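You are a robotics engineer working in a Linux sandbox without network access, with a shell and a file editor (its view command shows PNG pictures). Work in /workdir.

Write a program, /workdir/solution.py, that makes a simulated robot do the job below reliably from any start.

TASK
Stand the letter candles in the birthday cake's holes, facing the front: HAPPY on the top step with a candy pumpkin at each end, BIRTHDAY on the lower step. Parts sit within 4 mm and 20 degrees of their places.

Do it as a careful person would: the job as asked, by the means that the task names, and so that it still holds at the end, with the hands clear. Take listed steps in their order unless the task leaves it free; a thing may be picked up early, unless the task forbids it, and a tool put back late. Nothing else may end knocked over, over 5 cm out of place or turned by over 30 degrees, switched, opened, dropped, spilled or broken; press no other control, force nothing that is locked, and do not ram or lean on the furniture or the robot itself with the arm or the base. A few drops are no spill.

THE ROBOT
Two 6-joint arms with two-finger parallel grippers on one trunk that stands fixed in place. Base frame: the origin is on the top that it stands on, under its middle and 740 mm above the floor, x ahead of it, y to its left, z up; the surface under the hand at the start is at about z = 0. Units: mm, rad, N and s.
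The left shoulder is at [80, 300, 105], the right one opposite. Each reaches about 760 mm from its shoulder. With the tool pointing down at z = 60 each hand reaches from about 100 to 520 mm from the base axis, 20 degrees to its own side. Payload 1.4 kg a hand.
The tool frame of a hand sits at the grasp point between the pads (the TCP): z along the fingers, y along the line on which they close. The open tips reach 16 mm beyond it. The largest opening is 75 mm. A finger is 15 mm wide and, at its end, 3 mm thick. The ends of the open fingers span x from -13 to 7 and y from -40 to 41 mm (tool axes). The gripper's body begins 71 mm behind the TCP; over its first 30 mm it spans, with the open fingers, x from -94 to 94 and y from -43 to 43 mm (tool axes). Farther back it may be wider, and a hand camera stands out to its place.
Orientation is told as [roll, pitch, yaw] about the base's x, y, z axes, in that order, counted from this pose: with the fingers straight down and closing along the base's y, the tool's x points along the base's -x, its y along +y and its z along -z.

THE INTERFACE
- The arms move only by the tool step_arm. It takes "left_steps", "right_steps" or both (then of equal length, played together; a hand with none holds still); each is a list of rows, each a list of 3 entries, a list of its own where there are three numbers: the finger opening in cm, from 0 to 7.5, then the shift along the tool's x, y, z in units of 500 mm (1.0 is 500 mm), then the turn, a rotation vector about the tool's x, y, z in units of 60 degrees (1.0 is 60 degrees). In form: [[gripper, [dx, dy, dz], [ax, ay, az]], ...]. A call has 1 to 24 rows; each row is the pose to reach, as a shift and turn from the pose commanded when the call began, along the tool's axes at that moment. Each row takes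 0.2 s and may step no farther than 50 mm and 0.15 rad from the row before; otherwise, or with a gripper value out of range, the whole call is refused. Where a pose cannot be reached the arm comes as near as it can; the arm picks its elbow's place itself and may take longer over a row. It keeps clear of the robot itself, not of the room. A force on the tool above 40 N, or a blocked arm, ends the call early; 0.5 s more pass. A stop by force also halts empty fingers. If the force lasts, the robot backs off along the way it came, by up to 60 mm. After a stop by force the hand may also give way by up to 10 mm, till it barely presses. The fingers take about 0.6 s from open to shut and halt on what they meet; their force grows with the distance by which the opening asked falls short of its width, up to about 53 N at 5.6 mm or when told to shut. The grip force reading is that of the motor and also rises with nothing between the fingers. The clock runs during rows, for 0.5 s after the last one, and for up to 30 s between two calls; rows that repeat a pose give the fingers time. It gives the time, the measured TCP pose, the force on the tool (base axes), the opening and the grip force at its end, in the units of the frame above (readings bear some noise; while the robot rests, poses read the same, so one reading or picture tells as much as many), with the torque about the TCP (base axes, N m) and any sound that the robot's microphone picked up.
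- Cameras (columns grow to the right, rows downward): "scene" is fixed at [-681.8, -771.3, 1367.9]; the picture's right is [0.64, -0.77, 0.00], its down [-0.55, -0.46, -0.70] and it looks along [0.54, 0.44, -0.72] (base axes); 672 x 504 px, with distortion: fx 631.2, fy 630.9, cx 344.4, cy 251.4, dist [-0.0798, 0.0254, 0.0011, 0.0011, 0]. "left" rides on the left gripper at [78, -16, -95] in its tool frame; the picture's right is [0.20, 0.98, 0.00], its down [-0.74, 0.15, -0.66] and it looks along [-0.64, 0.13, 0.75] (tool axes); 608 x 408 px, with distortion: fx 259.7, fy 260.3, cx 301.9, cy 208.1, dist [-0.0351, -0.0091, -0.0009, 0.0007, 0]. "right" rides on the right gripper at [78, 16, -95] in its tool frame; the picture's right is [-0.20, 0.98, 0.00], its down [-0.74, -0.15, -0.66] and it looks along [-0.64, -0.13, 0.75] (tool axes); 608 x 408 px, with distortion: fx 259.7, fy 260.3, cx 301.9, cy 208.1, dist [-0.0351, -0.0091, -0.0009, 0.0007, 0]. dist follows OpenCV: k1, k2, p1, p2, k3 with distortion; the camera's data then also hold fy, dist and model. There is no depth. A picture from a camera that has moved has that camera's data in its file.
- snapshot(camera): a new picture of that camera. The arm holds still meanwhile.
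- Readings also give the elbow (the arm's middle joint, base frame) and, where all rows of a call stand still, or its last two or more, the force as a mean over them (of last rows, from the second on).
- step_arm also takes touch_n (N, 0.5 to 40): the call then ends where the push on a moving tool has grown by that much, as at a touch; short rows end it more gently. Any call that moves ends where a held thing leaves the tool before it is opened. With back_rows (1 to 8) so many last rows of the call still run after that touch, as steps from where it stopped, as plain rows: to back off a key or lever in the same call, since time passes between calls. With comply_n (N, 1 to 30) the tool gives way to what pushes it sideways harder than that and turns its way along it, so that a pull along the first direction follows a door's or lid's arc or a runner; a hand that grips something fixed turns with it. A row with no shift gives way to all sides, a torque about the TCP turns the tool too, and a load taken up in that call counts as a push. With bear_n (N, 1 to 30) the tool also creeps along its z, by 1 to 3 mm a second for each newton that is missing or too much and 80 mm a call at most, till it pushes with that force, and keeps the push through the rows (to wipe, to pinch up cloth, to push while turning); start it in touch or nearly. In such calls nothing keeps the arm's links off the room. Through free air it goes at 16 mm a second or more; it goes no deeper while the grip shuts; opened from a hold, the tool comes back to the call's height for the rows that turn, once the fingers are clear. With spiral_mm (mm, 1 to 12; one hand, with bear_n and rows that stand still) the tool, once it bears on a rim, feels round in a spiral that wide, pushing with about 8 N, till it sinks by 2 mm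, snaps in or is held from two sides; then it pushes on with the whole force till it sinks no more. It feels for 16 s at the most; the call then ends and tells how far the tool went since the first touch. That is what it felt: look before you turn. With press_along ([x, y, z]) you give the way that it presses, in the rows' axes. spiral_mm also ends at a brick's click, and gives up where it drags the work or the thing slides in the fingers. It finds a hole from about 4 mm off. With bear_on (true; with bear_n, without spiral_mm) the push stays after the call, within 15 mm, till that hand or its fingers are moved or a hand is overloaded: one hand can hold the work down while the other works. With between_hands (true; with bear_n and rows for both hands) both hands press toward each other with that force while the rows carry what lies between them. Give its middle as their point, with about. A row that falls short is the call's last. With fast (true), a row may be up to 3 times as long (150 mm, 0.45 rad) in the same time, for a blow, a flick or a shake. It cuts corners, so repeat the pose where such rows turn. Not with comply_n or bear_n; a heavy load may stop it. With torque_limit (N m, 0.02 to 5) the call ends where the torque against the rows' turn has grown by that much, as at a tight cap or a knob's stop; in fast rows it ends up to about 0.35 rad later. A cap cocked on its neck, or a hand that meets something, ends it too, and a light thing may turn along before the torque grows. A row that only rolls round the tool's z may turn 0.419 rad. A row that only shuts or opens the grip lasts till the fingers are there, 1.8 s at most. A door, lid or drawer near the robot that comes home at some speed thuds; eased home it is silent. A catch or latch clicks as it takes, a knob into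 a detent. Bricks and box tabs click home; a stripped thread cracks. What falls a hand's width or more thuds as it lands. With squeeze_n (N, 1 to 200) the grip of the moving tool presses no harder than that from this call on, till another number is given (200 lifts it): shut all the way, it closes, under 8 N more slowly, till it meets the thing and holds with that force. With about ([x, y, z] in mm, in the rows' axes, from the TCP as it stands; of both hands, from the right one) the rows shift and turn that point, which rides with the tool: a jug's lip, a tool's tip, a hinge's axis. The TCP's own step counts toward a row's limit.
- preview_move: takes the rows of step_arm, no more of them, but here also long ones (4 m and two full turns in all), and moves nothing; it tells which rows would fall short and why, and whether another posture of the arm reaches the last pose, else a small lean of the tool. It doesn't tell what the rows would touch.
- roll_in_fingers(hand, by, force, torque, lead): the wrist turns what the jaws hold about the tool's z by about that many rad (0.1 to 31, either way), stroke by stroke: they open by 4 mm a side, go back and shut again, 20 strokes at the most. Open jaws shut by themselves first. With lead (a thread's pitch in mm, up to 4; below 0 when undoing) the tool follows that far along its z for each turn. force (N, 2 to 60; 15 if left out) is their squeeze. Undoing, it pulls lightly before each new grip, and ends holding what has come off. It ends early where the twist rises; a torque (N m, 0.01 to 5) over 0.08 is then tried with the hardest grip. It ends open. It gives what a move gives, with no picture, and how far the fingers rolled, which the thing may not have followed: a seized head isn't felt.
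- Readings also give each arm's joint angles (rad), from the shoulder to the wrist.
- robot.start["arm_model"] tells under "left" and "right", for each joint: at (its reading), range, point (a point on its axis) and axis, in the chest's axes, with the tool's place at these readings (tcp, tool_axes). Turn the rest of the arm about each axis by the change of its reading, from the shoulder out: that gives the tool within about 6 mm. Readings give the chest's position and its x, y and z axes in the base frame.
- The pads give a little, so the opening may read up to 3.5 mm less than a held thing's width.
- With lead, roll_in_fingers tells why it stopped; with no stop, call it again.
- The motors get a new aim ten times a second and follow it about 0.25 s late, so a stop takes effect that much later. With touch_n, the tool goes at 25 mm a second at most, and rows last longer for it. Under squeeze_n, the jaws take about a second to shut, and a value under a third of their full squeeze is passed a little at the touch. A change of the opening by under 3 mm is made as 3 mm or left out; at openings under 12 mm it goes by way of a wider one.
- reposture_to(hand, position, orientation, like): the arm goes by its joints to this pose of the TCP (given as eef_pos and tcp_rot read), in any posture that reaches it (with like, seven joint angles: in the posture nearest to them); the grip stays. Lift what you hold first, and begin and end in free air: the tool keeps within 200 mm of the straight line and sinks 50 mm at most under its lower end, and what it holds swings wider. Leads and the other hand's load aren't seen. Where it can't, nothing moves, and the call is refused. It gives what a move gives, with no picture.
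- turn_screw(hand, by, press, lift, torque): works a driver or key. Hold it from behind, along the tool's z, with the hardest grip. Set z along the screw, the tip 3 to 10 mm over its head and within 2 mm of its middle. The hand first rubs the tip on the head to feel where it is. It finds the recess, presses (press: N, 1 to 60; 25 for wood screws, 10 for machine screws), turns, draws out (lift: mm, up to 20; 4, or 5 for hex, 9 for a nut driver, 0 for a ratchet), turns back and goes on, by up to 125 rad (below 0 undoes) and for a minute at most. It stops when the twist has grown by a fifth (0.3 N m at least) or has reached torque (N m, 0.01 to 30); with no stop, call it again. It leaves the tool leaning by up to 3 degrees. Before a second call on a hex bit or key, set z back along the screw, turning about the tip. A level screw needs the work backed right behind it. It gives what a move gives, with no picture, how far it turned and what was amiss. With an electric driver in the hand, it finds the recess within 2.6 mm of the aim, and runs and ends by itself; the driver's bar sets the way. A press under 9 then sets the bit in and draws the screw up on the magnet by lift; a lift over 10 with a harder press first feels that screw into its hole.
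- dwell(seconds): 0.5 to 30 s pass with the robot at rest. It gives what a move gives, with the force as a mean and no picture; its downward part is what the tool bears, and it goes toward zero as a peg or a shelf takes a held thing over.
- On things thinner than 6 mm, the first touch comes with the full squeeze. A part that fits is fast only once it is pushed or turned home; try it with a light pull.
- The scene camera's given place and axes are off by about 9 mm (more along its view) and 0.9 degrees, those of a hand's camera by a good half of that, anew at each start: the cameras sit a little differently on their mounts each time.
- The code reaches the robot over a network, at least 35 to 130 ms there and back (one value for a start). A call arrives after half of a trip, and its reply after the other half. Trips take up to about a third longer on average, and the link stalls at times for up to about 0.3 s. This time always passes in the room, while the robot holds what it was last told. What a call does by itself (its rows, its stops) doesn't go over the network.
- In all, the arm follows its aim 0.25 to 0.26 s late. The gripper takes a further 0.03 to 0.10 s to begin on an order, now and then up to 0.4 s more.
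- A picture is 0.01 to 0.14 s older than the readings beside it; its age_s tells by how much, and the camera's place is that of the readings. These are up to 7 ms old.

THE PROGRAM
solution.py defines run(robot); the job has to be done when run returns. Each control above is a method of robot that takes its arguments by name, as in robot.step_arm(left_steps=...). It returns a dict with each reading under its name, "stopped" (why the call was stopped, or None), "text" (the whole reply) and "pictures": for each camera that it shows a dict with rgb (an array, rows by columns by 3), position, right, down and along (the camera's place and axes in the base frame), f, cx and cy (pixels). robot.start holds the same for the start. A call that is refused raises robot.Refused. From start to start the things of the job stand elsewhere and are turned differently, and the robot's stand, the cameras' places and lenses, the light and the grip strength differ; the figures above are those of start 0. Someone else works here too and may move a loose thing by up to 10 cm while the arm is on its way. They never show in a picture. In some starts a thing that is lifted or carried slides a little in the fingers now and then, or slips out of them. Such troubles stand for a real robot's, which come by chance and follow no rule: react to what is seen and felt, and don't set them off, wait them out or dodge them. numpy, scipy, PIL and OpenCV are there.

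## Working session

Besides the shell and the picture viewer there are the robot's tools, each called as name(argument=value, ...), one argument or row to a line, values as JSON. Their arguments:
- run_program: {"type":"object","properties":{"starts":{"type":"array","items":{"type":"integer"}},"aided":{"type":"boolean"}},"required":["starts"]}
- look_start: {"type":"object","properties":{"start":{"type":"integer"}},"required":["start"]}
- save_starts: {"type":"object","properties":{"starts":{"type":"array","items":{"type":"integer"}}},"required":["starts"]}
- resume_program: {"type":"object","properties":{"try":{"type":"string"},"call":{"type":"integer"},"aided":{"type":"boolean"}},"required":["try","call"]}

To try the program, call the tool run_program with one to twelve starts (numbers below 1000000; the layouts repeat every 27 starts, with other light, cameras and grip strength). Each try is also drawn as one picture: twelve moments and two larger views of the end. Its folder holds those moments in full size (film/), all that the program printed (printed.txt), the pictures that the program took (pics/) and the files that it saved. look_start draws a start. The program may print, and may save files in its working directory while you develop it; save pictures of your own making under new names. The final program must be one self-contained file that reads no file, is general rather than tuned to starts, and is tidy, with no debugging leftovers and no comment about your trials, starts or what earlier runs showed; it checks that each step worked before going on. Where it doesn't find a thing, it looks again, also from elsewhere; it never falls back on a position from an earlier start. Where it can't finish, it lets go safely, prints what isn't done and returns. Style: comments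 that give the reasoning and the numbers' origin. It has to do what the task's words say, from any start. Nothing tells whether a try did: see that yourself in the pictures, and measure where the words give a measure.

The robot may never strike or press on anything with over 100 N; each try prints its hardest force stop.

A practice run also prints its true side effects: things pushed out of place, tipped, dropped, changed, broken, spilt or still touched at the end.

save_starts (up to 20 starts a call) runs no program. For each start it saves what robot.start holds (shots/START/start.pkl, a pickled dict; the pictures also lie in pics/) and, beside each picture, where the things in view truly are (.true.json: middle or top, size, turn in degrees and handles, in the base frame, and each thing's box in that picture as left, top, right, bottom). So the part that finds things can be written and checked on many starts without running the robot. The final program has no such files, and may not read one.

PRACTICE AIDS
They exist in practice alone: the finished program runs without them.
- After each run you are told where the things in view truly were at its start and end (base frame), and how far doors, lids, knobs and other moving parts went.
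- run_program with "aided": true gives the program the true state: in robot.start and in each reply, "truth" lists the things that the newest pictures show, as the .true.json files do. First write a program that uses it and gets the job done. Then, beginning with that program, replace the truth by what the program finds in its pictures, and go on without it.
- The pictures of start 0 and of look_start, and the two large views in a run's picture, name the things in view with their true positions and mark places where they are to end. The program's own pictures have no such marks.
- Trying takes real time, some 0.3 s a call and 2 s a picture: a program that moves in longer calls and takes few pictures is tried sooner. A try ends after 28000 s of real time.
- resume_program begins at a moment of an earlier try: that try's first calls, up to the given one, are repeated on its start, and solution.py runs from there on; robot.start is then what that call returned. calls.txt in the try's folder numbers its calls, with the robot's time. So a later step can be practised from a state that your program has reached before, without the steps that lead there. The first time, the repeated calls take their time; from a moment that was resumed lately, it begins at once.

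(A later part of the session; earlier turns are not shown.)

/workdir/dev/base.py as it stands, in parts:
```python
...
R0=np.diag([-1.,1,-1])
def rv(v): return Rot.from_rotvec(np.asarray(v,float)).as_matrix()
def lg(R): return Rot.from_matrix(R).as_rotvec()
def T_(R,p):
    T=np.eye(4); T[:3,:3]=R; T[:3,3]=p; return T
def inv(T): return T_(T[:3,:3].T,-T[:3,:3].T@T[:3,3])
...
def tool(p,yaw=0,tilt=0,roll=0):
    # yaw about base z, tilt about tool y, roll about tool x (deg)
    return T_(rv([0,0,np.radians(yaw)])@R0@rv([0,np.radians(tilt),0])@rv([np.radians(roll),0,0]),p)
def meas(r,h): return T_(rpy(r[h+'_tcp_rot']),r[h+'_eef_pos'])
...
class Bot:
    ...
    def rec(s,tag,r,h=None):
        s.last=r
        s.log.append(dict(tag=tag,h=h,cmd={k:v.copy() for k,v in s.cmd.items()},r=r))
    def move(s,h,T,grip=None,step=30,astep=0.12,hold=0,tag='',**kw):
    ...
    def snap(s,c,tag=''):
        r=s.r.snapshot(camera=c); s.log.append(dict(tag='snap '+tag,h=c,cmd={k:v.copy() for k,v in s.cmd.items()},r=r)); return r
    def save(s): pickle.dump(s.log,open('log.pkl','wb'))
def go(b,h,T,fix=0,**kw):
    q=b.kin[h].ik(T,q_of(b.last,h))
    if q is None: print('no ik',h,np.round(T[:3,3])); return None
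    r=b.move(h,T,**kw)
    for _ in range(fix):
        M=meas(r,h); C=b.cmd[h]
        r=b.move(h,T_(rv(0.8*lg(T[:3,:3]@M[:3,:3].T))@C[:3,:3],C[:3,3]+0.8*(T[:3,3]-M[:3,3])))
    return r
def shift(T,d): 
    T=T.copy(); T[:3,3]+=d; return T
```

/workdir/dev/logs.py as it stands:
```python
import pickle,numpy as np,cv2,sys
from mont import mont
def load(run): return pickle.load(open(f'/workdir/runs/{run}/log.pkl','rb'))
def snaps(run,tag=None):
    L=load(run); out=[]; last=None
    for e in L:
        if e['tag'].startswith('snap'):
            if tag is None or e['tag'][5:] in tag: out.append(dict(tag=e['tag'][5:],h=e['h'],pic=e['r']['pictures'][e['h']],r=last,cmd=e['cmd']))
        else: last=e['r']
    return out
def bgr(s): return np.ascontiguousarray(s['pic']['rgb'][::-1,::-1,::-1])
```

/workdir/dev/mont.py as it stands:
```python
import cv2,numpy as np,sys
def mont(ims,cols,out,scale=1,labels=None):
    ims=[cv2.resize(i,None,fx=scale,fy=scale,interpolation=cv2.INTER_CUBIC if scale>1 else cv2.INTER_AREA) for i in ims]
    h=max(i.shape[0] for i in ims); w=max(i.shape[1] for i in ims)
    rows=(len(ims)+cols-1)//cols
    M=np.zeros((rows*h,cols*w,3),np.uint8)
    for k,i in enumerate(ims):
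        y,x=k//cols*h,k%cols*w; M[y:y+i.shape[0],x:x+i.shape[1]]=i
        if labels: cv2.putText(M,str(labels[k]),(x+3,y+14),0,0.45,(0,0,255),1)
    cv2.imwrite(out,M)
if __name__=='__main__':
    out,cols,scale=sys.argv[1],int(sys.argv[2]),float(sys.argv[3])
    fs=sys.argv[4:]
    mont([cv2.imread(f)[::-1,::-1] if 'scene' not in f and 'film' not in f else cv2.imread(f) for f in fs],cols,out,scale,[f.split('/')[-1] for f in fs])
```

View /workdir/view/b.png

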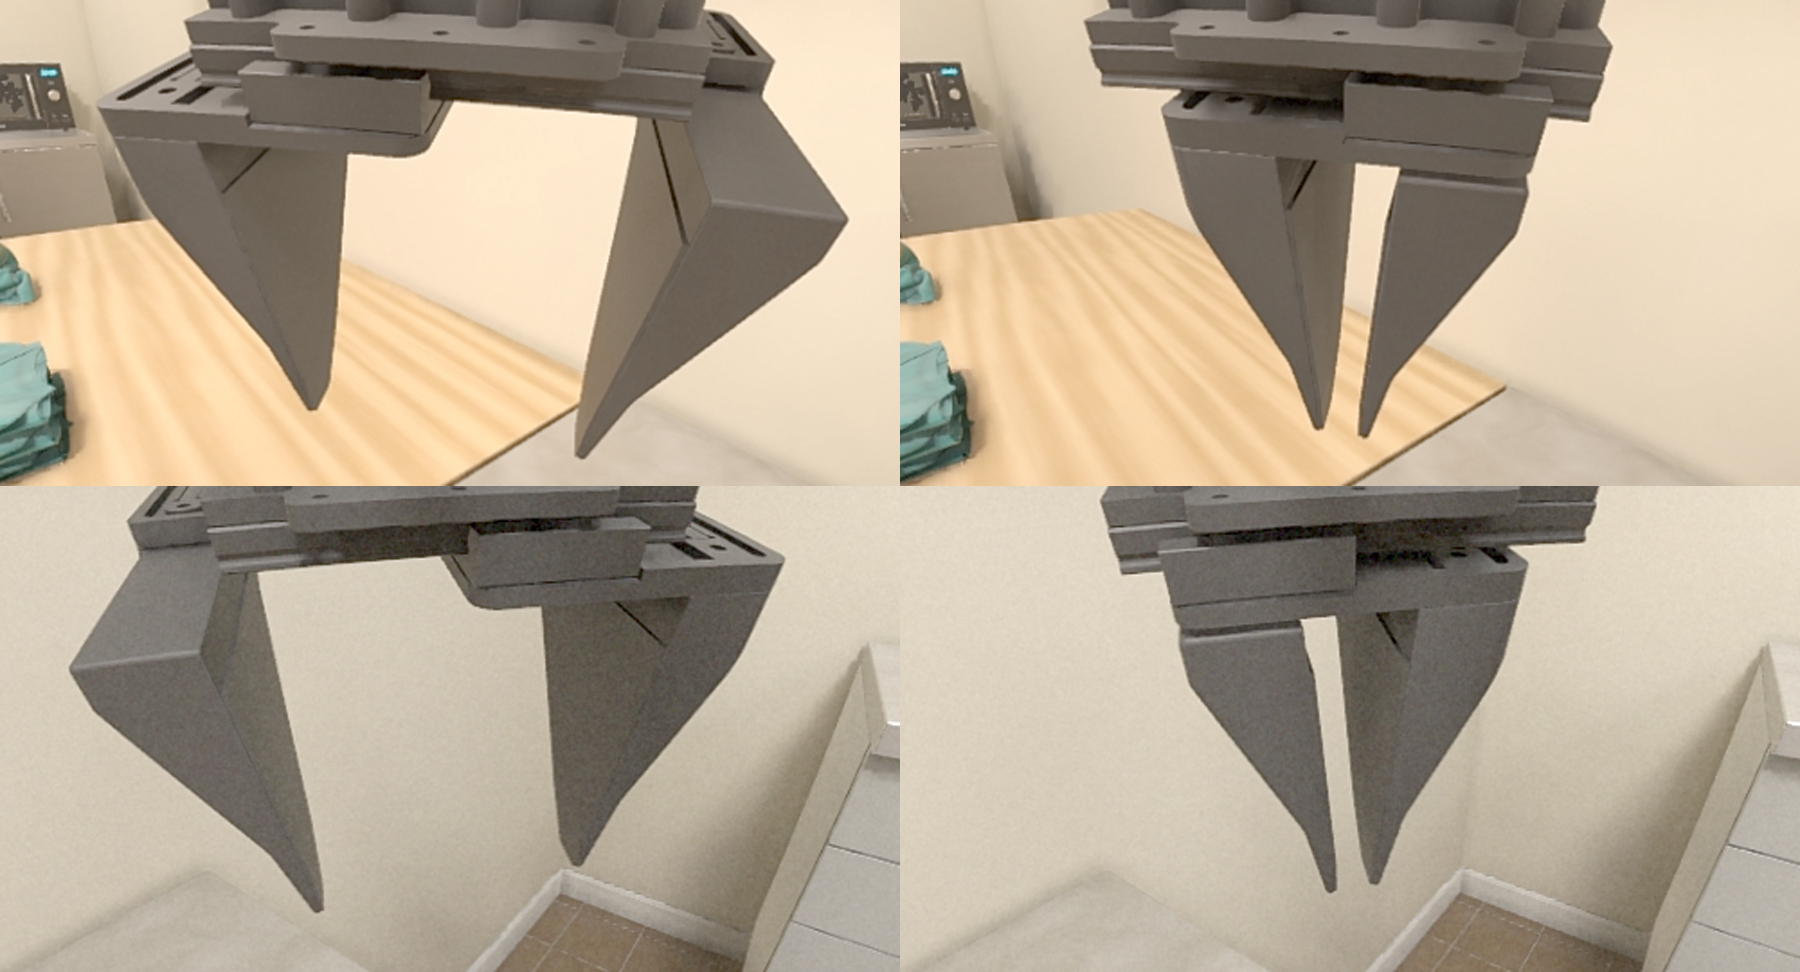

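```bash
cd /workdir/dev; cat > q.py <<'E'
from logs import *; from cam import *
from scipy.optimize import least_squares
np.set_printoptions(linewidth=200,suppress=True,precision=1)
S=snaps('005_start3',['finger'])
def raw(p,ox,oy): return np.array([607-(((p[0]-ox)+0.5)/1.8-0.5+60),407-(((p[1]-oy)+0.5)/1.8-0.5)])
def se3(x): return T_(rv(x[3:]),x[:3])
for h,i,oy,mt,pts in(('left',0,0,[-2.15,.7,-2.4,-.008,-.011,0],[(1,(308,409),(1314,428)),(1,(317,409),(1322,428)),(1,(330,382),(1330,398)),(1,(268,335),(1295,365)),(1,(140,190),(1193,222)),(1,(98,107),(1163,105)),(1,(225,190),(1288,208)),(1,(245,68),(1347,80)),(1,(430,150),(1530,172)),(-1,(577,456),(1360,436)),(-1,(586,456),(1369,436)),(-1,(626,400),(1392,380)),(-1,(824,263),(1517,235)),(-1,(848,218),(1529,190)),(-1,(712,205),(1400,178))]),
  ('right',5,486,[5.8,2.7,-3.2,0,.009,0],[(-1,(582,865),(1378,883)),(-1,(573,865),(1370,883)),(-1,(560,835),(1362,852)),(-1,(620,803),(1399,826)),(-1,(738,655),(1501,677)),(-1,(784,558),(1527,562)),(1,(323,911),(1335,890)),(1,(315,911),(1327,890)),(1,(272,857),(1305,832)),(1,(93,710),(1189,686)),(1,(70,668),(1180,640)),(1,(198,653),(1303,630))])):
  c=Cam(S[i]['pic']); M=inv(meas(S[i]['r'],h))@c.T; print(h,M[:3,3]); M=se3(np.array(mt))@M
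  for sg,a,b in pts:
    f=lambda P:np.r_[c.px(ap(inv(M),P+[0,sg*37.5,0]))-raw(a,0,oy),c.px(ap(inv(M),P+[0,sg*5,0]))-raw(b,900,oy)]
    r=least_squares(f,np.zeros(3)); print(sg,a,r.x,r.fun)
E
python3 q.py
```

```text
left [ 77.8 -16.3 -94.6]
1 (308, 409) [ 5.6  2.  17.3] [ 0.  -0.1 -0.   0.1]
1 (317, 409) [ 4.2  0.1 18.7] [ 0.  -0.2 -0.   0.2]
1 (330, 382) [-7.   0.3 19.3] [-0.   0.1  0.  -0.1]
1 (268, 335) [  8.3   4.1 -14.5] [ 0.4 -2.9 -0.4  2.8]
1 (140, 190) [  8.3  20.4 -50.7] [ 0.4 -4.8 -0.5  4.5]
1 (98, 107) [  3.5  24.  -66.9] [-0.1  2.8  0.2 -2.6]
1 (225, 190) [  4.3   3.7 -51.6] [ 0.  -0.5 -0.1  0.5]
1 (245, 68) [  2.7  -6.8 -72.8] [ 0.  -0.4 -0.   0.4]
1 (430, 150) [  1.4 -36.1 -61.1] [ 0.1 -0.8 -0.1  0.8]
-1 (577, 456) [ 5.9 -1.4 16.9] [ 0. -0. -0.  0.]
-1 (586, 456) [ 5.3 -3.9 17.1] [ 0. -0. -0.  0.]
-1 (626, 400) [ 2.3 -8.3 -5.6] [ 0.  -0.2 -0.   0.2]
-1 (824, 263) [  6.7 -26.  -52.4] [-0.1  0.5  0.1 -0.5]
-1 (848, 218) [  5.3 -26.  -59.7] [-0.1  0.4  0.  -0.4]
-1 (712, 205) [  5.8  -6.  -59.5] [-0.1  1.1  0.1 -1.2]
right [ 78.4  16.8 -94.7]
-1 (582, 865) [ 7.1 -2.2 12.5] [-0.  -0.1  0.   0.1]
-1 (573, 865) [ 5.6 -0.3 13.9] [-0.  -0.1  0.   0.1]
-1 (560, 835) [-6.4 -0.6 13.7] [-0.1 -0.4  0.1  0.4]
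-1 (620, 803) [  9.4  -5.2 -14.5] [-0.2 -1.3  0.2  1.2]
-1 (738, 655) [  4.  -25.1 -49.6] [-0.2 -2.6  0.2  2.4]
-1 (784, 558) [  3.7 -24.7 -70.2] [ 0.   0.5 -0.  -0.4]
1 (323, 911) [ 6.2  0.3 14.2] [ 0.1  0.5 -0.1 -0.6]
1 (315, 911) [ 5.6  2.6 14.4] [ 0.1  0.6 -0.1 -0.6]
1 (272, 857) [  5.8   7.6 -11.8] [ 0.2  1.2 -0.2 -1.3]
1 (93, 710) [  6.5  25.6 -55.2] [-0.  -0.1  0.   0.1]
1 (70, 668) [  6.4  25.1 -63.1] [ 0.1  0.9 -0.1 -0.9]
1 (198, 653) [  7.5   5.2 -63.4] [ 0.1  0.5 -0.  -0.5]
```

```bash
cd /workdir; cat > dev/e4.py <<'E'
def run(robot):
    b=Bot(robot)
    try:
        h='left'; T=tool([419,317,41],-80,-10)
        go(b,h,shift(T,[0,0,70]),grip=5.5,fix=1); b.snap(h,'pre')
        go(b,h,shift(T,[2,5,-3]),fix=2); b.snap(h,'at')
        r=b.move(h,b.cmd[h],grip=0,hold=6,squeeze_n=20); print(r['left_width'],r['left_finger_force'],r['left_force']); b.snap(h,'closed')
        r=b.move(h,shift(b.cmd[h],[0,0,50]),step=10); print(r['left_width'],r['left_finger_force'],r['left_force']); b.snap(h,'lift')
        go(b,h,shift(b.cmd[h],[0,0,60]))
        go(b,h,tool([290,90,170],0,0)); b.snap(h,'held')
        b.move('right',b.cmd['right'],grip=0,hold=3)
        for yl in (0,-90):
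          go(b,h,tool([290,90,170],yl,0))
          for p,yw,tl in[([230,-40,240],105,-45),([330,-50,240],60,-45),([230,-40,290],105,-45),([260,10,200],105,-35)]:
            if yl and p[1]>0: continue
            if go(b,'right',tool(p,yw,tl)): b.snap('right','show')
        b.snap('scene')
    finally: b.save(); print('\n'*3+' '*2500)
E
cat dev/base.py dev/e4.py > solution.py
```

```text
(no output)
```

run_program(
  starts=[3],
)

```text
start 3: the program ran to its end; ended at 34 s after 29 calls; force stops 0; side effects: topper is still touched; picture: runs/007_start3/film.png
truly, at the start (base frame, mm): birthday cake middle [333.0, 19.0, 52.0], turned -23.0 degrees; candy pumpkin middle [419.0, 317.0, 31.0], turned -78.0 degrees; letter h candle middle [322.0, -290.0, 37.0], turned -79.0 degrees; letter a candle middle [331.0, 422.0, 37.0], turned -82.0 degrees; letter p candle middle [416.0, -314.0, 37.0], turned -74.0 degrees; letter p candle middle [344.0, 255.0, 37.0], turned -75.0 degrees; letter y candle middle [377.0, -209.0, 37.0], turned -63.0 degrees; candy pumpkin middle [361.0, -395.0, 31.0], turned -79.0 degrees; letter b candle middle [339.0, 311.0, 37.0], turned -82.0 degrees; letter i candle middle [436.0, -367.0, 37.0], turned -74.0 degrees; letter r candle middle [415.0, 373.0, 37.0], turned -75.0 degrees; letter t candle middle [302.0, -237.0, 37.0], turned -63.0 degrees; letter h candle middle [397.0, -262.0, 37.0], turned -79.0 degrees; letter d candle middle [335.0, 367.0, 37.0], turned -82.0 degrees; letter a candle middle [424.0, 261.0, 37.0], turned -89.0 degrees; letter y candle middle [410.0, 429.0, 37.0], turned -75.0 degrees
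truly, at the end (base frame, mm): birthday cake middle [333.0, 19.0, 52.0], turned -23.0 degrees; candy pumpkin middle [437.0, 316.0, 131.0], turned -78.0 degrees; letter h candle middle [322.0, -290.0, 37.0], turned -79.0 degrees; letter a candle middle [338.0, 420.0, 37.0], turned -81.0 degrees; letter p candle middle [416.0, -314.0, 37.0], turned -74.0 degrees; letter p candle middle [356.0, 253.0, 37.0], turned -74.0 degrees; letter y candle middle [377.0, -209.0, 37.0], turned -63.0 degrees; candy pumpkin middle [361.0, -395.0, 31.0], turned -79.0 degrees; letter b candle middle [350.0, 309.0, 37.0], turned -81.0 degrees; letter i candle middle [436.0, -367.0, 37.0], turned -74.0 degrees; letter r candle middle [424.0, 373.0, 37.0], turned -74.0 degrees; letter t candle middle [302.0, -237.0, 37.0], turned -63.0 degrees; letter h candle middle [397.0, -262.0, 37.0], turned -79.0 degrees; letter d candle middle [344.0, 364.0, 37.0], turned -81.0 degrees; letter a candle middle [435.0, 261.0, 37.0], turned -88.0 degrees; letter y candle middle [418.0, 428.0, 37.0], turned -74.0 degrees
```

```bash
cd /workdir/dev; cut -c1-200 ../runs/007_start3/printed.txt | head -12; python3 -c "
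from logs import *
S=snaps('007_start3',['pre','at','closed','lift','held','show'])
mont([bgr(s) for s in S][:6],3,'../view/a.png',0.9,[s['tag'] for s in S])
"
```

```text
25.2 16.0 [-0.9, -2.2, 23.7]
25.1 16.1 [-0.5, -1.0, -3.4]
no ik left [290.  90. 170.]
no ik left [290.  90. 170.]
no ik left [290.  90. 170.]



                                                                                                                                                                                                        
```

View /workdir/view/a.png

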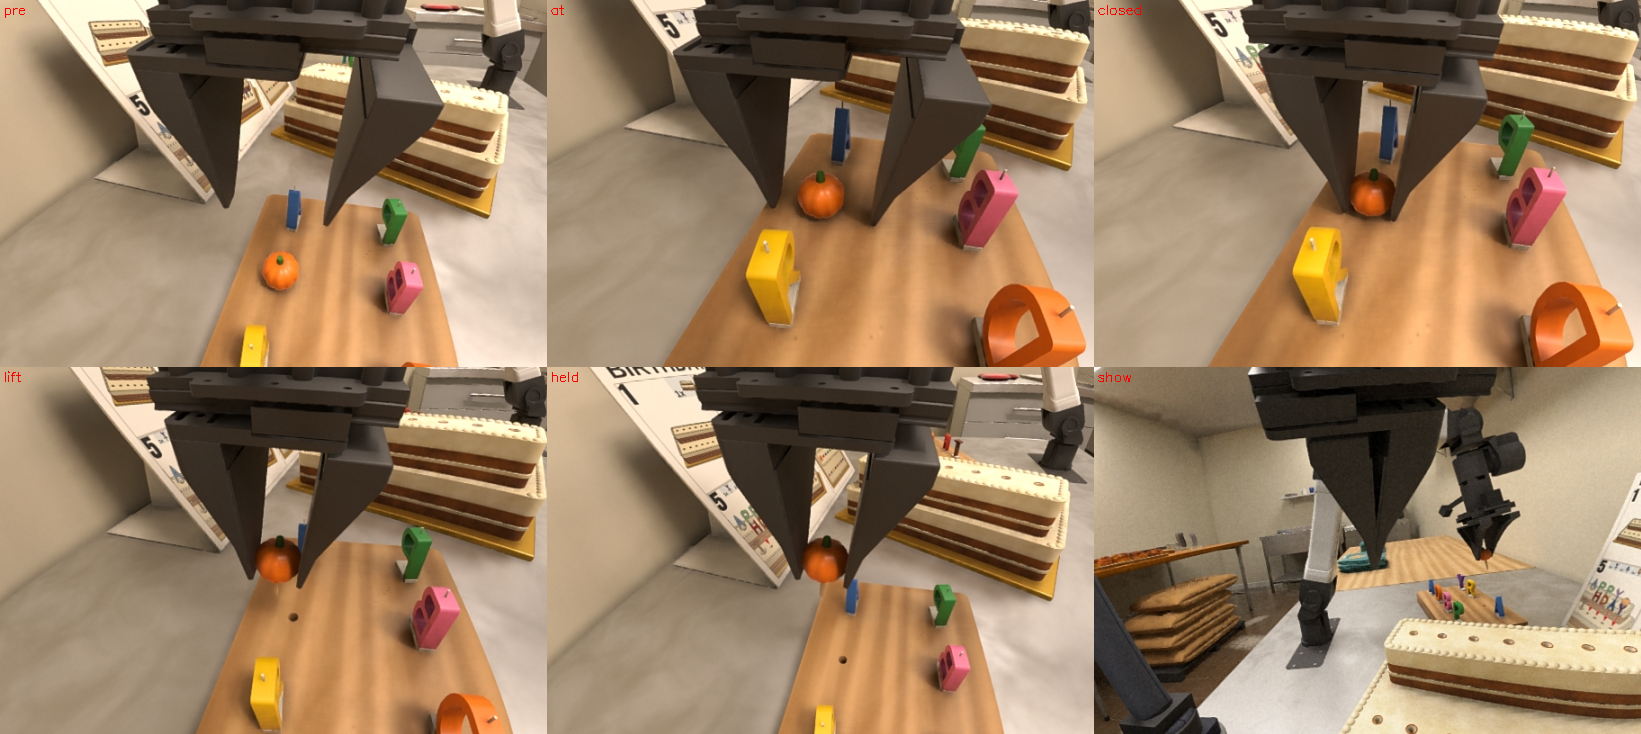

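```bash
cd /workdir; cat > dev/e5.py <<'E'
def run(robot):
    b=Bot(robot)
    tip=np.array([0,0,45,1.])
    def te(h,T): return np.round(((meas(b.last,h)-T)@tip)[:3],1)
    def ang(h,T): return np.round(np.degrees(np.linalg.norm(lg(meas(b.last,h)[:3,:3]@T[:3,:3].T))),1)
    def show(h,T): return '%5.1f %5.1f %5.1f (%.1f)|'%(*te(h,T),ang(h,T))
    def corr(h,T,g,gr,hold=0,d=np.zeros(3),step=30):
        M=meas(b.last,h); C=b.cmd[h]; R=rv(gr*lg(T[:3,:3]@M[:3,:3].T))@C[:3,:3]
        p=(C@tip)[:3]+g*((T-M)@tip)[:3]+d
        b.move(h,T_(R,p-R@tip[:3]),hold=hold,step=step)
    try:
        h='left'; T0=tool([330,280,190],0,-10); b.move(h,T0)
        r=robot.reposture_to(hand=h,position=list(T0[:3,3]),orientation=list(Rot.from_matrix(T0[:3,:3]@R0).as_euler('xyz'))); b.rec('',r)
        for T in [tool([330,40,180],-88,-25),tool([260,70,180],-88,-3),tool([380,30,180],0,-25),tool([280,300,130],-88,-15)]:
            up=shift(T,[-20,40,30])
            print('pose',T[:3,3])
            b.move(h,up); b.move(h,T); s=show(h,T)
            for k in range(7): b.rec('',robot.dwell(seconds=0.5)); s+=show(h,T)
            print(' dwell',s)
            b.move(h,up); b.move(h,T); s=show(h,T)
            for k in range(7): b.move(h,T); s+=show(h,T)
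            print(' same ',s)
            for g,gr in((1,0),(0.6,0),(0.6,0.5)):
                b.move(h,up); b.move(h,T); s=show(h,T)
                for k in range(7): corr(h,T,g,gr); s+=show(h,T)
                print(f' g{g},{gr}',s)
            s=''
            for k in range(8): b.move(h,shift(b.cmd[h],[0,0,-3])); s+=show(h,shift(T,[0,0,-3*(k+1)]))
            print(' down ',s)
            b.move(h,up); b.move(h,shift(T,[0,0,12])); s=''
            for k in range(12): corr(h,shift(T,[0,0,12-3*k]),0.7,0,d=np.array([0,0,-3])); s+=show(h,shift(T,[0,0,9-3*k]))
            print(' dncor',s)
    finally: b.save(); print('\n'*3+' '*2500)
E
cat dev/base.py dev/e5.py > solution.py
```

```text
(no output)
```

run_program(
  starts=[0],
)

```text
start 0: the program ran to its end; ended at 250 s after 270 calls; force stops 0; side effects: none; picture: runs/008_start0/film.png
truly, at the start (base frame, mm): birthday cake middle [266.0, -16.0, 52.0], turned -91.0 degrees; candy pumpkin middle [357.0, 258.0, 31.0], turned -82.0 degrees; letter h candle middle [287.0, -302.0, 37.0], turned -109.0 degrees; letter a candle middle [275.0, 369.0, 37.0], turned -86.0 degrees; letter p candle middle [357.0, -370.0, 37.0], turned -104.0 degrees; letter p candle middle [278.0, 201.0, 37.0], turned -79.0 degrees; letter y candle middle [375.0, -260.0, 37.0], turned -93.0 degrees; candy pumpkin middle [268.0, -412.0, 31.0], turned -109.0 degrees; letter b candle middle [277.0, 257.0, 37.0], turned -86.0 degrees; letter i candle middle [347.0, -426.0, 37.0], turned -104.0 degrees; letter r candle middle [356.0, 314.0, 37.0], turned -79.0 degrees; letter h candle middle [366.0, -315.0, 37.0], turned -109.0 degrees; letter d candle middle [276.0, 313.0, 37.0], turned -86.0 degrees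; letter a candle middle [358.0, 202.0, 37.0], turned -93.0 degrees; letter y candle middle [355.0, 370.0, 37.0], turned -79.0 degrees; candle block middle [316.0, 286.0, 14.0], turned -89.0 degrees
truly, at the end (base frame, mm): birthday cake middle [266.0, -16.0, 52.0], turned -91.0 degrees; candy pumpkin middle [357.0, 258.0, 31.0], turned -82.0 degrees; letter h candle middle [287.0, -302.0, 37.0], turned -109.0 degrees; letter a candle middle [275.0, 369.0, 37.0], turned -86.0 degrees; letter p candle middle [357.0, -370.0, 37.0], turned -104.0 degrees; letter p candle middle [278.0, 201.0, 37.0], turned -79.0 degrees; letter y candle middle [375.0, -260.0, 37.0], turned -93.0 degrees; candy pumpkin middle [268.0, -412.0, 31.0], turned -109.0 degrees; letter b candle middle [277.0, 257.0, 37.0], turned -86.0 degrees; letter i candle middle [347.0, -426.0, 37.0], turned -104.0 degrees; letter r candle middle [356.0, 314.0, 37.0], turned -79.0 degrees; letter h candle middle [366.0, -315.0, 37.0], turned -109.0 degrees; letter d candle middle [276.0, 313.0, 37.0], turned -86.0 degrees; letter a candle middle [358.0, 202.0, 37.0], turned -93.0 degrees; letter y candle middle [355.0, 370.0, 37.0], turned -79.0 degrees; candle block middle [316.0, 286.0, 14.0], turned -89.0 degrees
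```

```bash
cd /workdir; cut -c1-320 runs/008_start0/printed.txt | head -34
```

```text
pose [330.  40. 180.]
 dwell  -4.5   3.3   0.1 (1.1)| -2.7   1.1   0.7 (0.6)| -2.7   1.0   0.7 (0.6)| -2.5   1.0   0.8 (0.5)| -2.5   0.9   0.8 (0.5)| -2.5   0.9   0.8 (0.5)| -2.4   0.9   0.9 (0.5)| -2.4   0.8   0.9 (0.5)|
 same   -4.2   2.8  -1.0 (1.0)| -2.5   0.8  -0.6 (0.6)| -2.5   0.7  -0.5 (0.6)| -2.5   0.7  -0.5 (0.6)| -2.4   0.7  -0.5 (0.6)| -2.4   0.6  -0.4 (0.6)| -2.3   0.6  -0.4 (0.5)| -2.2   0.6  -0.4 (0.5)|
 g1,0  -4.2   3.0   0.4 (1.0)|  1.8  -2.0  -0.1 (0.4)|  1.7  -1.5  -0.6 (0.6)|  0.1   1.2  -0.8 (0.6)| -0.5   0.1  -0.4 (0.7)| -0.4   0.1  -0.3 (0.7)| -0.3   0.1  -0.3 (0.6)|  0.9  -1.0   1.5 (0.4)|
 g0.6,0  -3.9   3.8   0.0 (0.9)|  0.9  -0.4  -0.5 (0.5)|  0.9  -0.5  -0.5 (0.5)|  1.1  -1.4   0.7 (0.6)|  0.8  -1.5   0.7 (0.4)| -0.5   0.6  -1.6 (0.7)| -0.4  -0.2  -1.1 (0.6)|  0.6  -0.8   0.4 (0.4)|
 g0.6,0.5  -3.9   4.2   0.1 (1.0)|  1.4  -0.6   0.6 (0.5)|  1.4  -1.2   1.0 (0.3)|  0.1  -1.0  -1.4 (0.2)|  0.4  -0.7  -1.4 (0.4)|  1.5  -2.0   2.3 (0.5)| -1.2  -0.4  -0.6 (0.2)| -0.6   0.1  -0.9 (0.2)|
 down   -2.1   1.0  -1.0 (0.6)| -2.0   1.6  -1.1 (0.7)| -1.4   0.9  -1.5 (0.6)| -2.5   1.8  -2.0 (0.7)| -1.9   1.1  -1.0 (0.7)| -1.3   1.8  -1.6 (0.7)| -2.3   2.1  -1.4 (0.8)| -2.7   2.0  -2.0 (0.8)|
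 dncor   0.2   0.1   0.4 (0.8)|  0.2  -0.5  -0.0 (0.8)|  0.3  -1.0  -0.7 (0.9)|  0.9  -1.0  -0.4 (0.9)| -0.3   0.4  -0.8 (0.8)|  0.2   0.2   0.4 (0.8)| -0.2  -0.9   0.3 (0.9)|  0.4  -0.7   0.6 (0.9)|  0.2   0.1  -0.9 (0.9)|  0.2  -0.6  -0.1 (0.8)|  0.0   0.1   0.5 (0.7)| -0.3   1.1  -0.6 (0.8)|
pose [260.  70. 180.]
 dwell  16.4 -16.9  -8.4 (4.6)| 17.8 -18.6  -8.2 (4.7)| 17.8 -18.7  -8.1 (4.7)| 17.9 -18.7  -8.1 (4.7)| 17.9 -18.9  -8.0 (4.8)| 18.0 -18.9  -7.9 (4.8)| 18.1 -18.9  -7.9 (4.8)| 18.1 -19.0  -7.9 (4.8)|
 same   17.1 -16.4  -7.8 (4.6)| 18.3 -17.9  -7.3 (4.7)| 18.3 -17.9  -7.4 (4.7)| 18.3 -17.9  -7.4 (4.7)| 18.3 -17.9  -7.4 (4.7)| 18.4 -17.9  -7.4 (4.7)| 18.4 -17.9  -7.4 (4.7)| 18.4 -17.9  -7.5 (4.7)|
 g1,0  16.0 -15.2  -9.2 (4.5)|  4.4  -5.6  -1.4 (5.2)| -1.0   1.0  -1.1 (4.8)| -0.3  -0.2   0.5 (5.1)| -0.4  -0.1   0.5 (5.1)|  0.1   0.3   0.5 (5.1)|  0.2  -0.2   0.4 (5.2)| -0.3   0.1  -0.0 (5.0)|
 g0.6,0  16.7 -16.9  -7.0 (4.6)|  8.2  -9.1  -5.2 (4.6)|  4.0  -4.1  -3.3 (4.7)|  2.8  -2.3  -0.8 (5.0)|  0.6  -0.9  -0.6 (4.9)|  0.1  -0.5  -0.3 (5.0)| -0.0  -0.6  -0.3 (5.0)| -0.6   0.1  -0.1 (5.0)|
 g0.6,0.5  15.9 -17.9  -6.6 (4.6)|  9.4 -12.6  -5.3 (3.3)|  4.3  -3.6  -3.2 (1.4)|  0.0  -0.4  -1.7 (0.5)|  0.0   0.6  -1.4 (0.4)|  0.0   0.6  -1.4 (0.4)| -0.1   0.8  -1.2 (0.4)|  0.6   0.2  -0.1 (0.5)|
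 down   -0.0   0.7   2.4 (0.4)| -1.3   1.7   3.1 (0.6)| -1.1   1.7   3.1 (0.7)| -1.0   1.3   2.2 (0.8)| -1.2   1.3   2.0 (0.8)| -1.2   0.0   1.9 (0.8)| -1.2   0.2   1.8 (0.8)| -1.3  -0.2   2.2 (0.8)|
 dncor   6.8  -7.2  -4.1 (3.9)|  1.2  -1.4  -1.4 (3.8)|  0.1   0.8   0.1 (3.8)| -0.4  -0.5  -1.2 (3.7)| -0.1  -0.6  -0.0 (3.8)|  0.4  -1.1   0.3 (3.8)| -0.4   0.1  -0.3 (3.8)|  0.3   0.3   0.1 (3.8)|  0.6  -0.3   0.5 (3.8)|  0.2  -0.2  -0.2 (3.8)|  0.0  -0.6  -0.0 (3.8)|  0.3  -0.9   0.4 (3.8)|
pose [380.  30. 180.]
 dwell  14.6 -16.6  -6.5 (4.5)| 15.4 -17.3  -6.4 (4.5)| 15.4 -17.4  -6.3 (4.5)| 15.5 -17.4  -6.3 (4.5)| 15.5 -17.5  -6.3 (4.5)| 15.5 -17.5  -6.3 (4.5)| 15.6 -17.5  -6.3 (4.5)| 15.7 -17.6  -6.3 (4.5)|
 same   14.1 -16.1  -7.2 (4.4)| 14.7 -16.9  -6.8 (4.5)| 14.8 -17.0  -6.8 (4.5)| 14.8 -17.0  -6.8 (4.5)| 14.9 -17.0  -6.7 (4.5)| 14.9 -17.1  -6.7 (4.5)| 14.9 -17.1  -6.7 (4.5)| 15.0 -17.1  -6.7 (4.5)|
 g1,0  13.5 -15.6  -7.2 (4.4)|  1.9  -2.2  -2.8 (4.2)|  2.0  -1.8  -0.5 (4.5)|  0.7   0.0   1.5 (4.6)| -1.0   1.0  -0.5 (4.4)|  0.2   0.0   2.2 (4.7)| -0.5   0.4   0.6 (4.5)| -0.6   0.2   0.3 (4.5)|
 g0.6,0  16.1 -18.7  -4.1 (4.5)|  5.4  -7.5  -6.6 (4.1)|  4.9  -4.2  -2.2 (4.5)|  1.0  -0.7  -0.3 (4.5)|  0.5  -0.2   0.1 (4.5)|  0.3  -0.0   0.2 (4.5)|  0.3  -0.0   0.2 (4.5)|  0.3   0.1   0.2 (4.5)|
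 g0.6,0.5  14.5 -16.6  -5.2 (4.3)|  9.9 -11.9  -4.0 (3.1)|  4.2  -4.7  -1.6 (1.7)|  1.6  -0.3  -1.4 (0.7)|  0.7   0.6   1.4 (0.5)| -0.3   0.5   1.5 (0.3)| -0.4  -0.0   0.1 (0.2)| -0.5  -0.5  -0.3 (0.2)|
 down   -2.3   0.4  -0.8 (0.7)| -2.4   2.2  -2.7 (1.2)| -1.6   1.0  -1.5 (0.9)| -1.7   1.1  -2.4 (1.2)| -1.6   1.1  -2.3 (1.0)| -1.6   0.8  -1.5 (1.0)| -2.0  -0.2  -2.2 (1.1)| -3.0   0.2  -3.1 (1.2)|
 dncor   1.0  -2.9  -6.3 (4.0)|  2.1  -2.1  -1.9 (4.3)|  0.4  -0.5   0.1 (4.2)| -0.6  -0.3  -0.3 (4.2)| -0.5   0.0   0.2 (4.2)|  0.3  -0.1   0.1 (4.2)|  0.0  -0.1  -0.1 (4.2)| -0.7   0.1  -0.3 (4.1)| -0.0  -0.9   1.0 (4.2)|  0.8  -0.4   0.0 (4.2)|  0.2  -0.6  -0.6 (4.2)| -0.0  -0.6  -0.5 (4.3)|
pose [280. 300. 130.]
 dwell  15.0 -21.6 -24.3 (4.5)| 18.3 -22.1 -24.4 (4.3)| 18.3 -22.1 -24.5 (4.3)| 18.2 -22.1 -24.6 (4.3)| 18.5 -21.9 -24.9 (4.3)| 18.5 -21.9 -25.0 (4.3)| 18.4 -21.9 -25.0 (4.3)| 18.4 -21.9 -25.0 (4.3)|
 same   15.3 -22.9 -25.9 (4.5)| 19.3 -23.5 -26.1 (4.3)| 19.2 -23.5 -26.2 (4.3)| 19.2 -23.5 -26.2 (4.3)| 19.1 -23.5 -26.3 (4.3)| 19.1 -23.5 -26.3 (4.3)| 19.1 -23.5 -26.3 (4.3)| 19.1 -23.5 -26.4 (4.3)|
 g1,0  14.5 -20.9 -23.7 (4.5)|  6.0   0.4  -6.1 (4.3)| -2.1   1.0   0.6 (4.2)| -1.4  -0.1   1.5 (4.2)| -1.2  -0.1   0.8 (4.2)|  0.3  -0.4  -0.4 (4.2)|  0.7  -0.3  -0.4 (4.2)|  0.6  -0.2  -0.3 (4.2)|
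 g0.6,0  14.0 -23.3 -24.5 (4.5)| 12.3  -8.7 -13.5 (4.3)|  3.9  -2.6  -6.5 (4.2)|  0.4  -0.3  -2.7 (4.2)|  0.5   0.3  -0.9 (4.2)|  0.8  -0.4   0.2 (4.2)|  0.5   0.5   0.4 (4.2)|  0.5   0.5   0.4 (4.2)|
 g0.6,0.5  13.6 -22.5 -24.2 (4.5)| 13.5 -11.6 -13.5 (3.5)|  3.6  -4.9  -6.0 (1.6)|  0.4  -1.5  -2.7 (0.9)|  0.1   1.5  -0.9 (0.2)|  0.0   0.2  -0.3 (0.3)|  0.5   0.1   0.2 (0.3)|  0.5  -0.1   0.4 (0.3)|
 down   -1.3  -0.2   1.2 (0.5)| -1.1  -0.3   1.1 (0.5)| -1.6  -0.2   0.8 (0.5)| -1.7  -0.8   0.9 (0.6)| -2.0  -1.2   1.1 (0.8)| -2.4  -0.9   1.0 (0.7)| -2.5  -1.5   0.9 (0.8)| -2.3  -1.1   0.8 (0.7)|
 dncor  10.8  -6.5 -10.7 (4.1)|  1.6  -2.2  -3.2 (4.1)|  0.3  -0.2  -0.9 (4.1)| -2.2  -0.2   0.1 (4.0)| -1.3   0.1  -0.2 (4.1)| -0.1   0.2   0.3 (4.1)| -0.2   0.2  -0.1 (4.1)|  0.4  -0.5   0.7 (4.1)| -0.5  -0.9  -0.3 (4.1)| -0.7  -0.6  -1.0 (4.1)|  0.3   0.0   0.8 (4.1)|  0.2  -0.5  -0.7 (4.1)|
```

```bash
mkdir -p /workdir/src; cd /workdir; cat > src/10_geom.py <<'E'
import math

import cv2
import numpy as np

# --------------------------------------------------------------------------------------
# Poses: 4 x 4 matrices, mm and rad
# --------------------------------------------------------------------------------------

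DOWN = np.diag([-1.0, 1.0, -1.0])  # tool axes at roll = pitch = yaw = 0
DEG = math.pi / 180


def rot(v):
    return cv2.Rodrigues(np.asarray(v, float))[0]


def rotvec(R):
    sine = 0.5 * np.array([R[2, 1] - R[1, 2], R[0, 2] - R[2, 0], R[1, 0] - R[0, 1]])
    if np.trace(R) > 2.99:  # OpenCV rounds very small turns to nothing
        return sine * (1 + sine @ sine / 6)
    return cv2.Rodrigues(np.ascontiguousarray(R))[0].ravel()


def pose(R=None, p=(0, 0, 0)):
    T = np.eye(4)
    if R is not None:
        T[:3, :3] = R
    T[:3, 3] = p
    return T


def upright(x, y, yaw, z=0.0):
    return pose(rot([0, 0, yaw]), (x, y, z))


def inv(T):
    return pose(T[:3, :3].T, -T[:3, :3].T @ T[:3, 3])


def apply(T, P):
    return np.asarray(P, float) @ T[:3, :3].T + T[:3, 3]


def nudge(x):
    """The small motion given as six numbers: shift, then rotation vector."""
    return pose(rot(x[3:]), x[:3])


def six(T):
    return np.r_[T[:3, 3], rotvec(T[:3, :3])]


def skew(v):
    return np.array([[0, -v[2], v[1]], [v[2], 0, -v[0]], [-v[1], v[0], 0]])


def adjoint(T):
    """Carries small motions (six numbers) from the frame T to its parent frame."""
    A = np.zeros((6, 6))
    A[:3, :3] = A[3:, 3:] = T[:3, :3]
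    A[:3, 3:] = skew(T[:3, 3]) @ T[:3, :3]
    return A


def raised(T, dz):
    return pose(p=(0, 0, dz)) @ T


def yaw_of(T):
    return math.atan2(T[1, 0], T[0, 0])


def wrap(a):
    return (a + math.pi) % (2 * math.pi) - math.pi


def level(T):
    """The same place and yaw, standing on the table."""
    return upright(T[0, 3], T[1, 3], yaw_of(T))


def read_pose(reply, hand):
    roll, pitch, yaw = reply[hand + "_tcp_rot"]
    R = rot([0, 0, yaw]) @ rot([0, pitch, 0]) @ rot([roll, 0, 0]) @ DOWN
    return pose(R, reply[hand + "_eef_pos"])


class Kinematics:
    """Closed form for the arm in arm_model: a turret, three parallel pitch joints, and a
    sideways and a rolling wrist joint whose axes meet in the point called the wrist."""

    def __init__(self, model, chest):
        used = [0, 1, 3, 4, 5, 6]  # the third of the seven listed joints is a dummy
        point = np.array(model["point"])[used] + chest
        axis = np.array(model["axis"])[used]
        self.base = point[0, :2]
        self.offset = np.linalg.norm(point[1, :2] - self.base)
        self.height = point[1, 2]
        self.upper = np.linalg.norm(point[2] - point[1])
        self.fore = np.linalg.norm(point[3] - point[2])
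        wrist = point[5] + axis[5] * ((point[4] - point[5]) @ axis[5])
        self.drop = np.linalg.norm(wrist - point[3])
        u, _, vt = np.linalg.svd(np.array(model["tool_axes"]).T)
        tool = pose(u @ vt, np.array(model["tcp"]) + chest)
        self.wrist = apply(inv(tool), wrist) * [1, 0, 1]
        # The angles here count about +z, +y, +y, +y, +x, +z of the unturned arm; the
        # model's ranges are carried over to them.
        here = self.angles(tool)
        turret = rot([0, 0, here[0]])
        sense = np.sign(np.sum(axis * np.eye(3)[[2, 1, 1, 1, 0, 2]] @ turret.T, axis=1)
                        if False else np.sum(axis * (np.eye(3)[[2, 1, 1, 1, 0, 2]] @ turret.T), axis=1))
        room = np.array(model["range"])[used] - np.array(model["at"])[used, None]
        self.low, self.high = np.sort(here[:, None] + sense[:, None] * room, axis=1).T

    def angles(self, T):
        """Joint angles for a tool pose, elbow up; None beyond the arm's length."""
        w = apply(T, self.wrist)
        dx, dy = w[:2] - self.base
        turret = math.atan2(dy, dx)
        M = rot([0, 0, -turret]) @ T[:3, :3] @ DOWN
        pitch = math.atan2(M[0, 2], M[2, 2])
        r = math.hypot(dx, dy) - self.offset + self.drop * math.sin(pitch)
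        z = w[2] - self.height + self.drop * math.cos(pitch)
        c = (r * r + z * z - self.upper ** 2 - self.fore ** 2) / (2 * self.upper * self.fore)
        if abs(c) >= 1:
            return None
        elbow = math.acos(c)
        shoulder = math.atan2(r, z) - math.atan2(self.fore * math.sin(elbow), self.upper + self.fore * c)
        return np.array([turret, shoulder, elbow, pitch - shoulder - elbow,
                         -math.asin(max(-1, min(1, M[1, 2]))), math.atan2(M[1, 0], M[1, 1])])

    def chain(self, q):
        """The tool pose, and a point on each joint's axis with that axis."""
        turret = rot([0, 0, q[0]])
        out, side, up = turret.T
        pitch = q[1] + q[2] + q[3]
        base = np.r_[self.base, 0]
        shoulder = base + self.offset * out + self.height * up
        elbow = shoulder + self.upper * (math.sin(q[1]) * out + math.cos(q[1]) * up)
        bend = elbow + self.fore * (math.sin(q[1] + q[2]) * out + math.cos(q[1] + q[2]) * up)
        wrist = bend - self.drop * (math.sin(pitch) * out + math.cos(pitch) * up)
        R4 = turret @ rot([0, pitch, 0])
        R5 = R4 @ rot([q[4], 0, 0])
        R = R5 @ rot([0, 0, q[5]]) @ DOWN
        return (pose(R, wrist - R @ self.wrist), np.array([base, shoulder, elbow, bend, wrist, wrist]),
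                np.array([up, side, side, side, R4[:, 0], R5[:, 2]]))

    def tool(self, q):
        return self.chain(q)[0]

    def spare(self, q):
        """How far the posture is from a joint's end or from the stretched elbow, in rad."""
        if q is None:
            return -1.0
        return min((q - self.low).min(), (self.high - q).min(), 0.4 * (q[2] - 0.25))
E
python3 - <<'E'
import re
p='/workdir/src/10_geom.py'; s=open(p).read()
s=s.replace("""        sense = np.sign(np.sum(axis * np.eye(3)[[2, 1, 1, 1, 0, 2]] @ turret.T, axis=1)
                        if False else np.sum(axis * (np.eye(3)[[2, 1, 1, 1, 0, 2]] @ turret.T), axis=1))
""","""        sense = np.sign(np.sum(axis * self.chain(here)[2], axis=1))
""").replace("        turret = rot([0, 0, here[0]])\n","")
open(p,'w').write(s)
E
cat > dev/truth.py <<'E'
import json,pickle,numpy as np
def layout(s):
    T={}
    for k in (s%27,s%27+27):
        if k>39: continue
        for c in ['scene','left','right']:
            for t in json.load(open(f'/workdir/shots/{k}/pics/000_{c}.true.json'))['things']: T[(t['name'],tuple(t['centre']))]=t
    cake=[t for t in T.values() if 'cake' in t['name']][0]
    parts=[(t['name'].split()[1].upper() if 'letter' in t['name'] else '@',*t['centre'][:2],t['yaw']) for t in T.values() if 'letter' in t['name'] or 'pumpkin' in t['name']]
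    return (*cake['centre'][:2],cake['yaw']),parts
def start(s): return pickle.load(open(f'/workdir/shots/{s}/start.pkl','rb'))
E
cat > dev/reach.py <<'E'
exec(open('/workdir/src/10_geom.py').read())
from truth import *
np.set_printoptions(precision=3,suppress=True,linewidth=200)
st=start(9); K={h:Kinematics(st['arm_model'][h],np.array(st['chest position'])) for h in('left','right')}
for h,k in K.items(): print(h,k.base,k.offset,k.height,k.upper,k.fore,k.drop,k.wrist,k.low,k.high,six(inv(k.tool(k.angles(read_pose(st,h))))@read_pose(st,h)))
def grasp(side,tilt,zc=30): return pose(rot([0,0,side*math.pi])@DOWN@rot([0,-tilt*DEG,0]),(0,0,zc))
for s in range(27):
    cake,parts=layout(s); C=upright(cake[0],cake[1],cake[2]*DEG); out=[]
    H=[(c,34*(i-3),41,104) for i,c in enumerate('@HAPPY@')]+[(c,34*(i-3.5),-45,58) for i,c in enumerate('BIRTHDAY')]
    for c,u,v,z in H:
        o=[]
        for p in parts:
            if p[0]!=c: continue
            h='left' if p[2]>cake[1] else 'right'; k=K[h]; best=None
            for tilt in sorted(range(-30,51,2),key=abs):
              for side in((0,1) if c!='@' else np.arange(0,2,1/6)):
                G=grasp(side,tilt); A=upright(p[1],p[2],p[3]*DEG,28)@G; B=C@pose(p=(u,v,z))@G
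                if min(k.spare(k.angles(T)) for T in(A,raised(A,45),B,raised(B,35)))>0.07: best=tilt;break
              if best is not None: break
            o.append(h[0].upper()+(str(best) if best is not None else '--'))
        out.append(c+':'+'/'.join(sorted(set(o))))
    print(s,int(cake[2]),' '.join(out[1:6]+out[7:]))
E
cd dev; python3 reach.py
```

```text
left [ 59.9 299.9] 19.980990966416062 105.0 264.0303202285677 252.20140760907736 74.00606432295832 [ -43.989   -0.    -166.326] [-3.019 -1.536 -0.206 -4.437 -1.536 -2.06 ] [ 2.583  2.06   2.814 -1.366  1.536  2.059] [-0.  0. -0.  0.  0.  0.]
right [  59.9 -300.1] 20.000249998437525 105.0 264.01460186891177 252.23023212929883 74.0848207244396 [ -44.022    0.    -166.215] [-2.583 -1.536 -0.206 -4.437 -1.536 -2.06 ] [ 3.019  2.06   2.814 -1.365  1.536  2.059] [-0.  0.  0. -0. -0. -0.]
0 -91 H:R18 A:L12 P:L14/R12 P:L18/R10 Y:L22/R8 B:L0 I:R6 R:L0 T:R0 H:R0 D:L4 A:L8 Y:L14/R0
1 -86 H:R46 A:L22 P:L24/R-- P:L28/R-- Y:L34/R-18 B:L0 I:R-- R:L0 T:R10 H:R6 D:L10 A:L14 Y:L22/R0
2 -93 H:R18 A:L--/L6 P:L8/R12 P:L10/R8 Y:L--/R6 B:L0 I:R8 R:L0 T:R0 H:R0 D:L0 A:L--/L2 Y:L6/R0
3 -23 H:R-- A:L8 P:L10/R-- P:L14/R-- Y:L18/R46 B:L0 I:R0 R:L0 T:R0 H:R0 D:L14 A:L20 Y:L28/R10
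4 90 H:R8 A:L12 P:L--/R14 P:L--/R16 Y:L6/R20 B:L26 I:R2 R:L14 T:R10 H:R14 D:L2 A:L0 Y:L0/R--
5 -13 H:R-22 A:L8 P:L10/R-12 P:L12/R-12 Y:L16/R-12 B:L0 I:R0 R:L2 T:R0 H:R0 D:L14 A:L22 Y:L28/R2
6 -88 H:R--/R26 A:L32 P:L38/R-- P:L44/R-- Y:L48/R-- B:L0 I:R-- R:L8 T:R0 H:R0 D:L26 A:L32 Y:L40/R0
7 179 H:R18 A:L--/L30 P:L--/R12 P:L--/R10 Y:L-12/R8 B:L20 I:R24 R:L10 T:R14 H:R10 D:L0 A:L0 Y:L0/R0
8 -16 H:R-- A:L6 P:L8/R-- P:L10/R-- Y:L14/R-- B:L0 I:R0 R:L0 T:R0 H:R0 D:L10 A:L14 Y:L22/R16
9 -92 H:R50 A:L--/L-8 P:L-8/R38 P:L-8/R32 Y:L--/R26 B:L0 I:R-- R:L0 T:R22 H:R16 D:L-- A:L--/L0 Y:L--/R2
10 -90 H:R26 A:L--/L10 P:L12/R18 P:L16/R14 Y:L18/R12 B:L0 I:R-- R:L0 T:R4 H:R0 D:L0 A:L--/L4 Y:L8/R0
11 -18 H:R-- A:L--/L6 P:L8/R-- P:L10/R-26 Y:L--/R-22 B:L0 I:R0 R:L0 T:R0 H:R0 D:L10 A:L--/L14 Y:L--/R2
12 -90 H:R16 A:L--/L4 P:L6/R10 P:L8/R6 Y:L10/R6 B:L0 I:R6 R:L0 T:R0 H:R0 D:L0 A:L--/L2 Y:L4/R0
13 -164 H:R12 A:L-- P:R6 P:R4 Y:L--/R4 B:L-- I:R-- R:L-10 T:R2 H:R0 D:L-6 A:L--/L-6 Y:L-10/R0
14 -87 H:R22 A:L22 P:L28/R-12 P:L34/R-8 Y:L--/R-8 B:L0 I:R2 R:L4 T:R0 H:R0 D:L18 A:L26 Y:L--/R0
15 -180 H:R14 A:L20 P:L-12/R10 P:L-8/R8 Y:L-8/R-4 B:L8 I:R-- R:L0 T:R10 H:R-2 D:L0 A:L0 Y:L0/R0
16 -92 H:R30 A:L-22/L12 P:L14/R18 P:L16/R16 Y:L18/R12 B:L0 I:R16 R:L0 T:R6 H:R2 D:L0 A:L--/L4 Y:L8/R0
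17 -93 H:R32 A:L16 P:L18/R20 P:L22/R18 Y:L24/R14 B:L0 I:R-- R:L0 T:R6 H:R2 D:L4 A:L8 Y:L12/R0
18 -90 H:R14 A:L8 P:L10/R8 P:L14/R6 Y:L18/R6 B:L0 I:R4 R:L0 T:R0 H:R0 D:L2 A:L6 Y:L12/R0
19 -85 H:R24 A:L16 P:L20/R18 P:L24/R-14 Y:L30/R-8 B:L0 I:R8 R:L0 T:R0 H:R0 D:L10 A:L14 Y:L22/R0
20 -174 H:R8 A:L-16 P:R6 P:R4 Y:L--/R-4 B: I:R8 R:L0 T:R0 H:R0 D:L0 A:L0 Y:L0/R0
21 -91 H:R-- A:L--/L36 P:L40/R-- P:L46/R-- Y:L--/R-8 B:L2 I:R-- R:L10 T:R-- H:R-4/R-8 D:L30 A:L--/L36 Y:L--/R0
22 -87 H:R16 A:L18 P:L22/R10 P:L28/R-4 Y:L--/R-4 B:L0 I:R0 R:L2 T:R0 H:R0 D:L16 A:L22 Y:L30/R0
23 -89 H:R44 A:L-6 P:L-14/R34 P:L16/R28 Y:L--/R22 B:L0 I:R30 R:L0 T:R14 H:R10 D:L0 A:L--/L0 Y:L--/R0
24 -91 H:R18 A:L14 P:L16/R12 P:L20/R10 Y:L26/R8 B:L0 I:R-- R:L0 T:R0 H:R0 D:L6 A:L10 Y:L18/R0
25 -14 H:R-- A:L--/L6 P:L8/R-- P:L10/R-- Y:L12/R-- B:L0 I:R0 R:L0 T:R0 H:R0 D:L8 A:L--/L12 Y:L--/R--
26 -93 H:R14 A:L20 P:L24/R10 P:L30/R8 Y:L36/R-6 B:L0 I:R0 R:L0 T:R0 H:R0 D:L14 A:L20 Y:L28/R0
```

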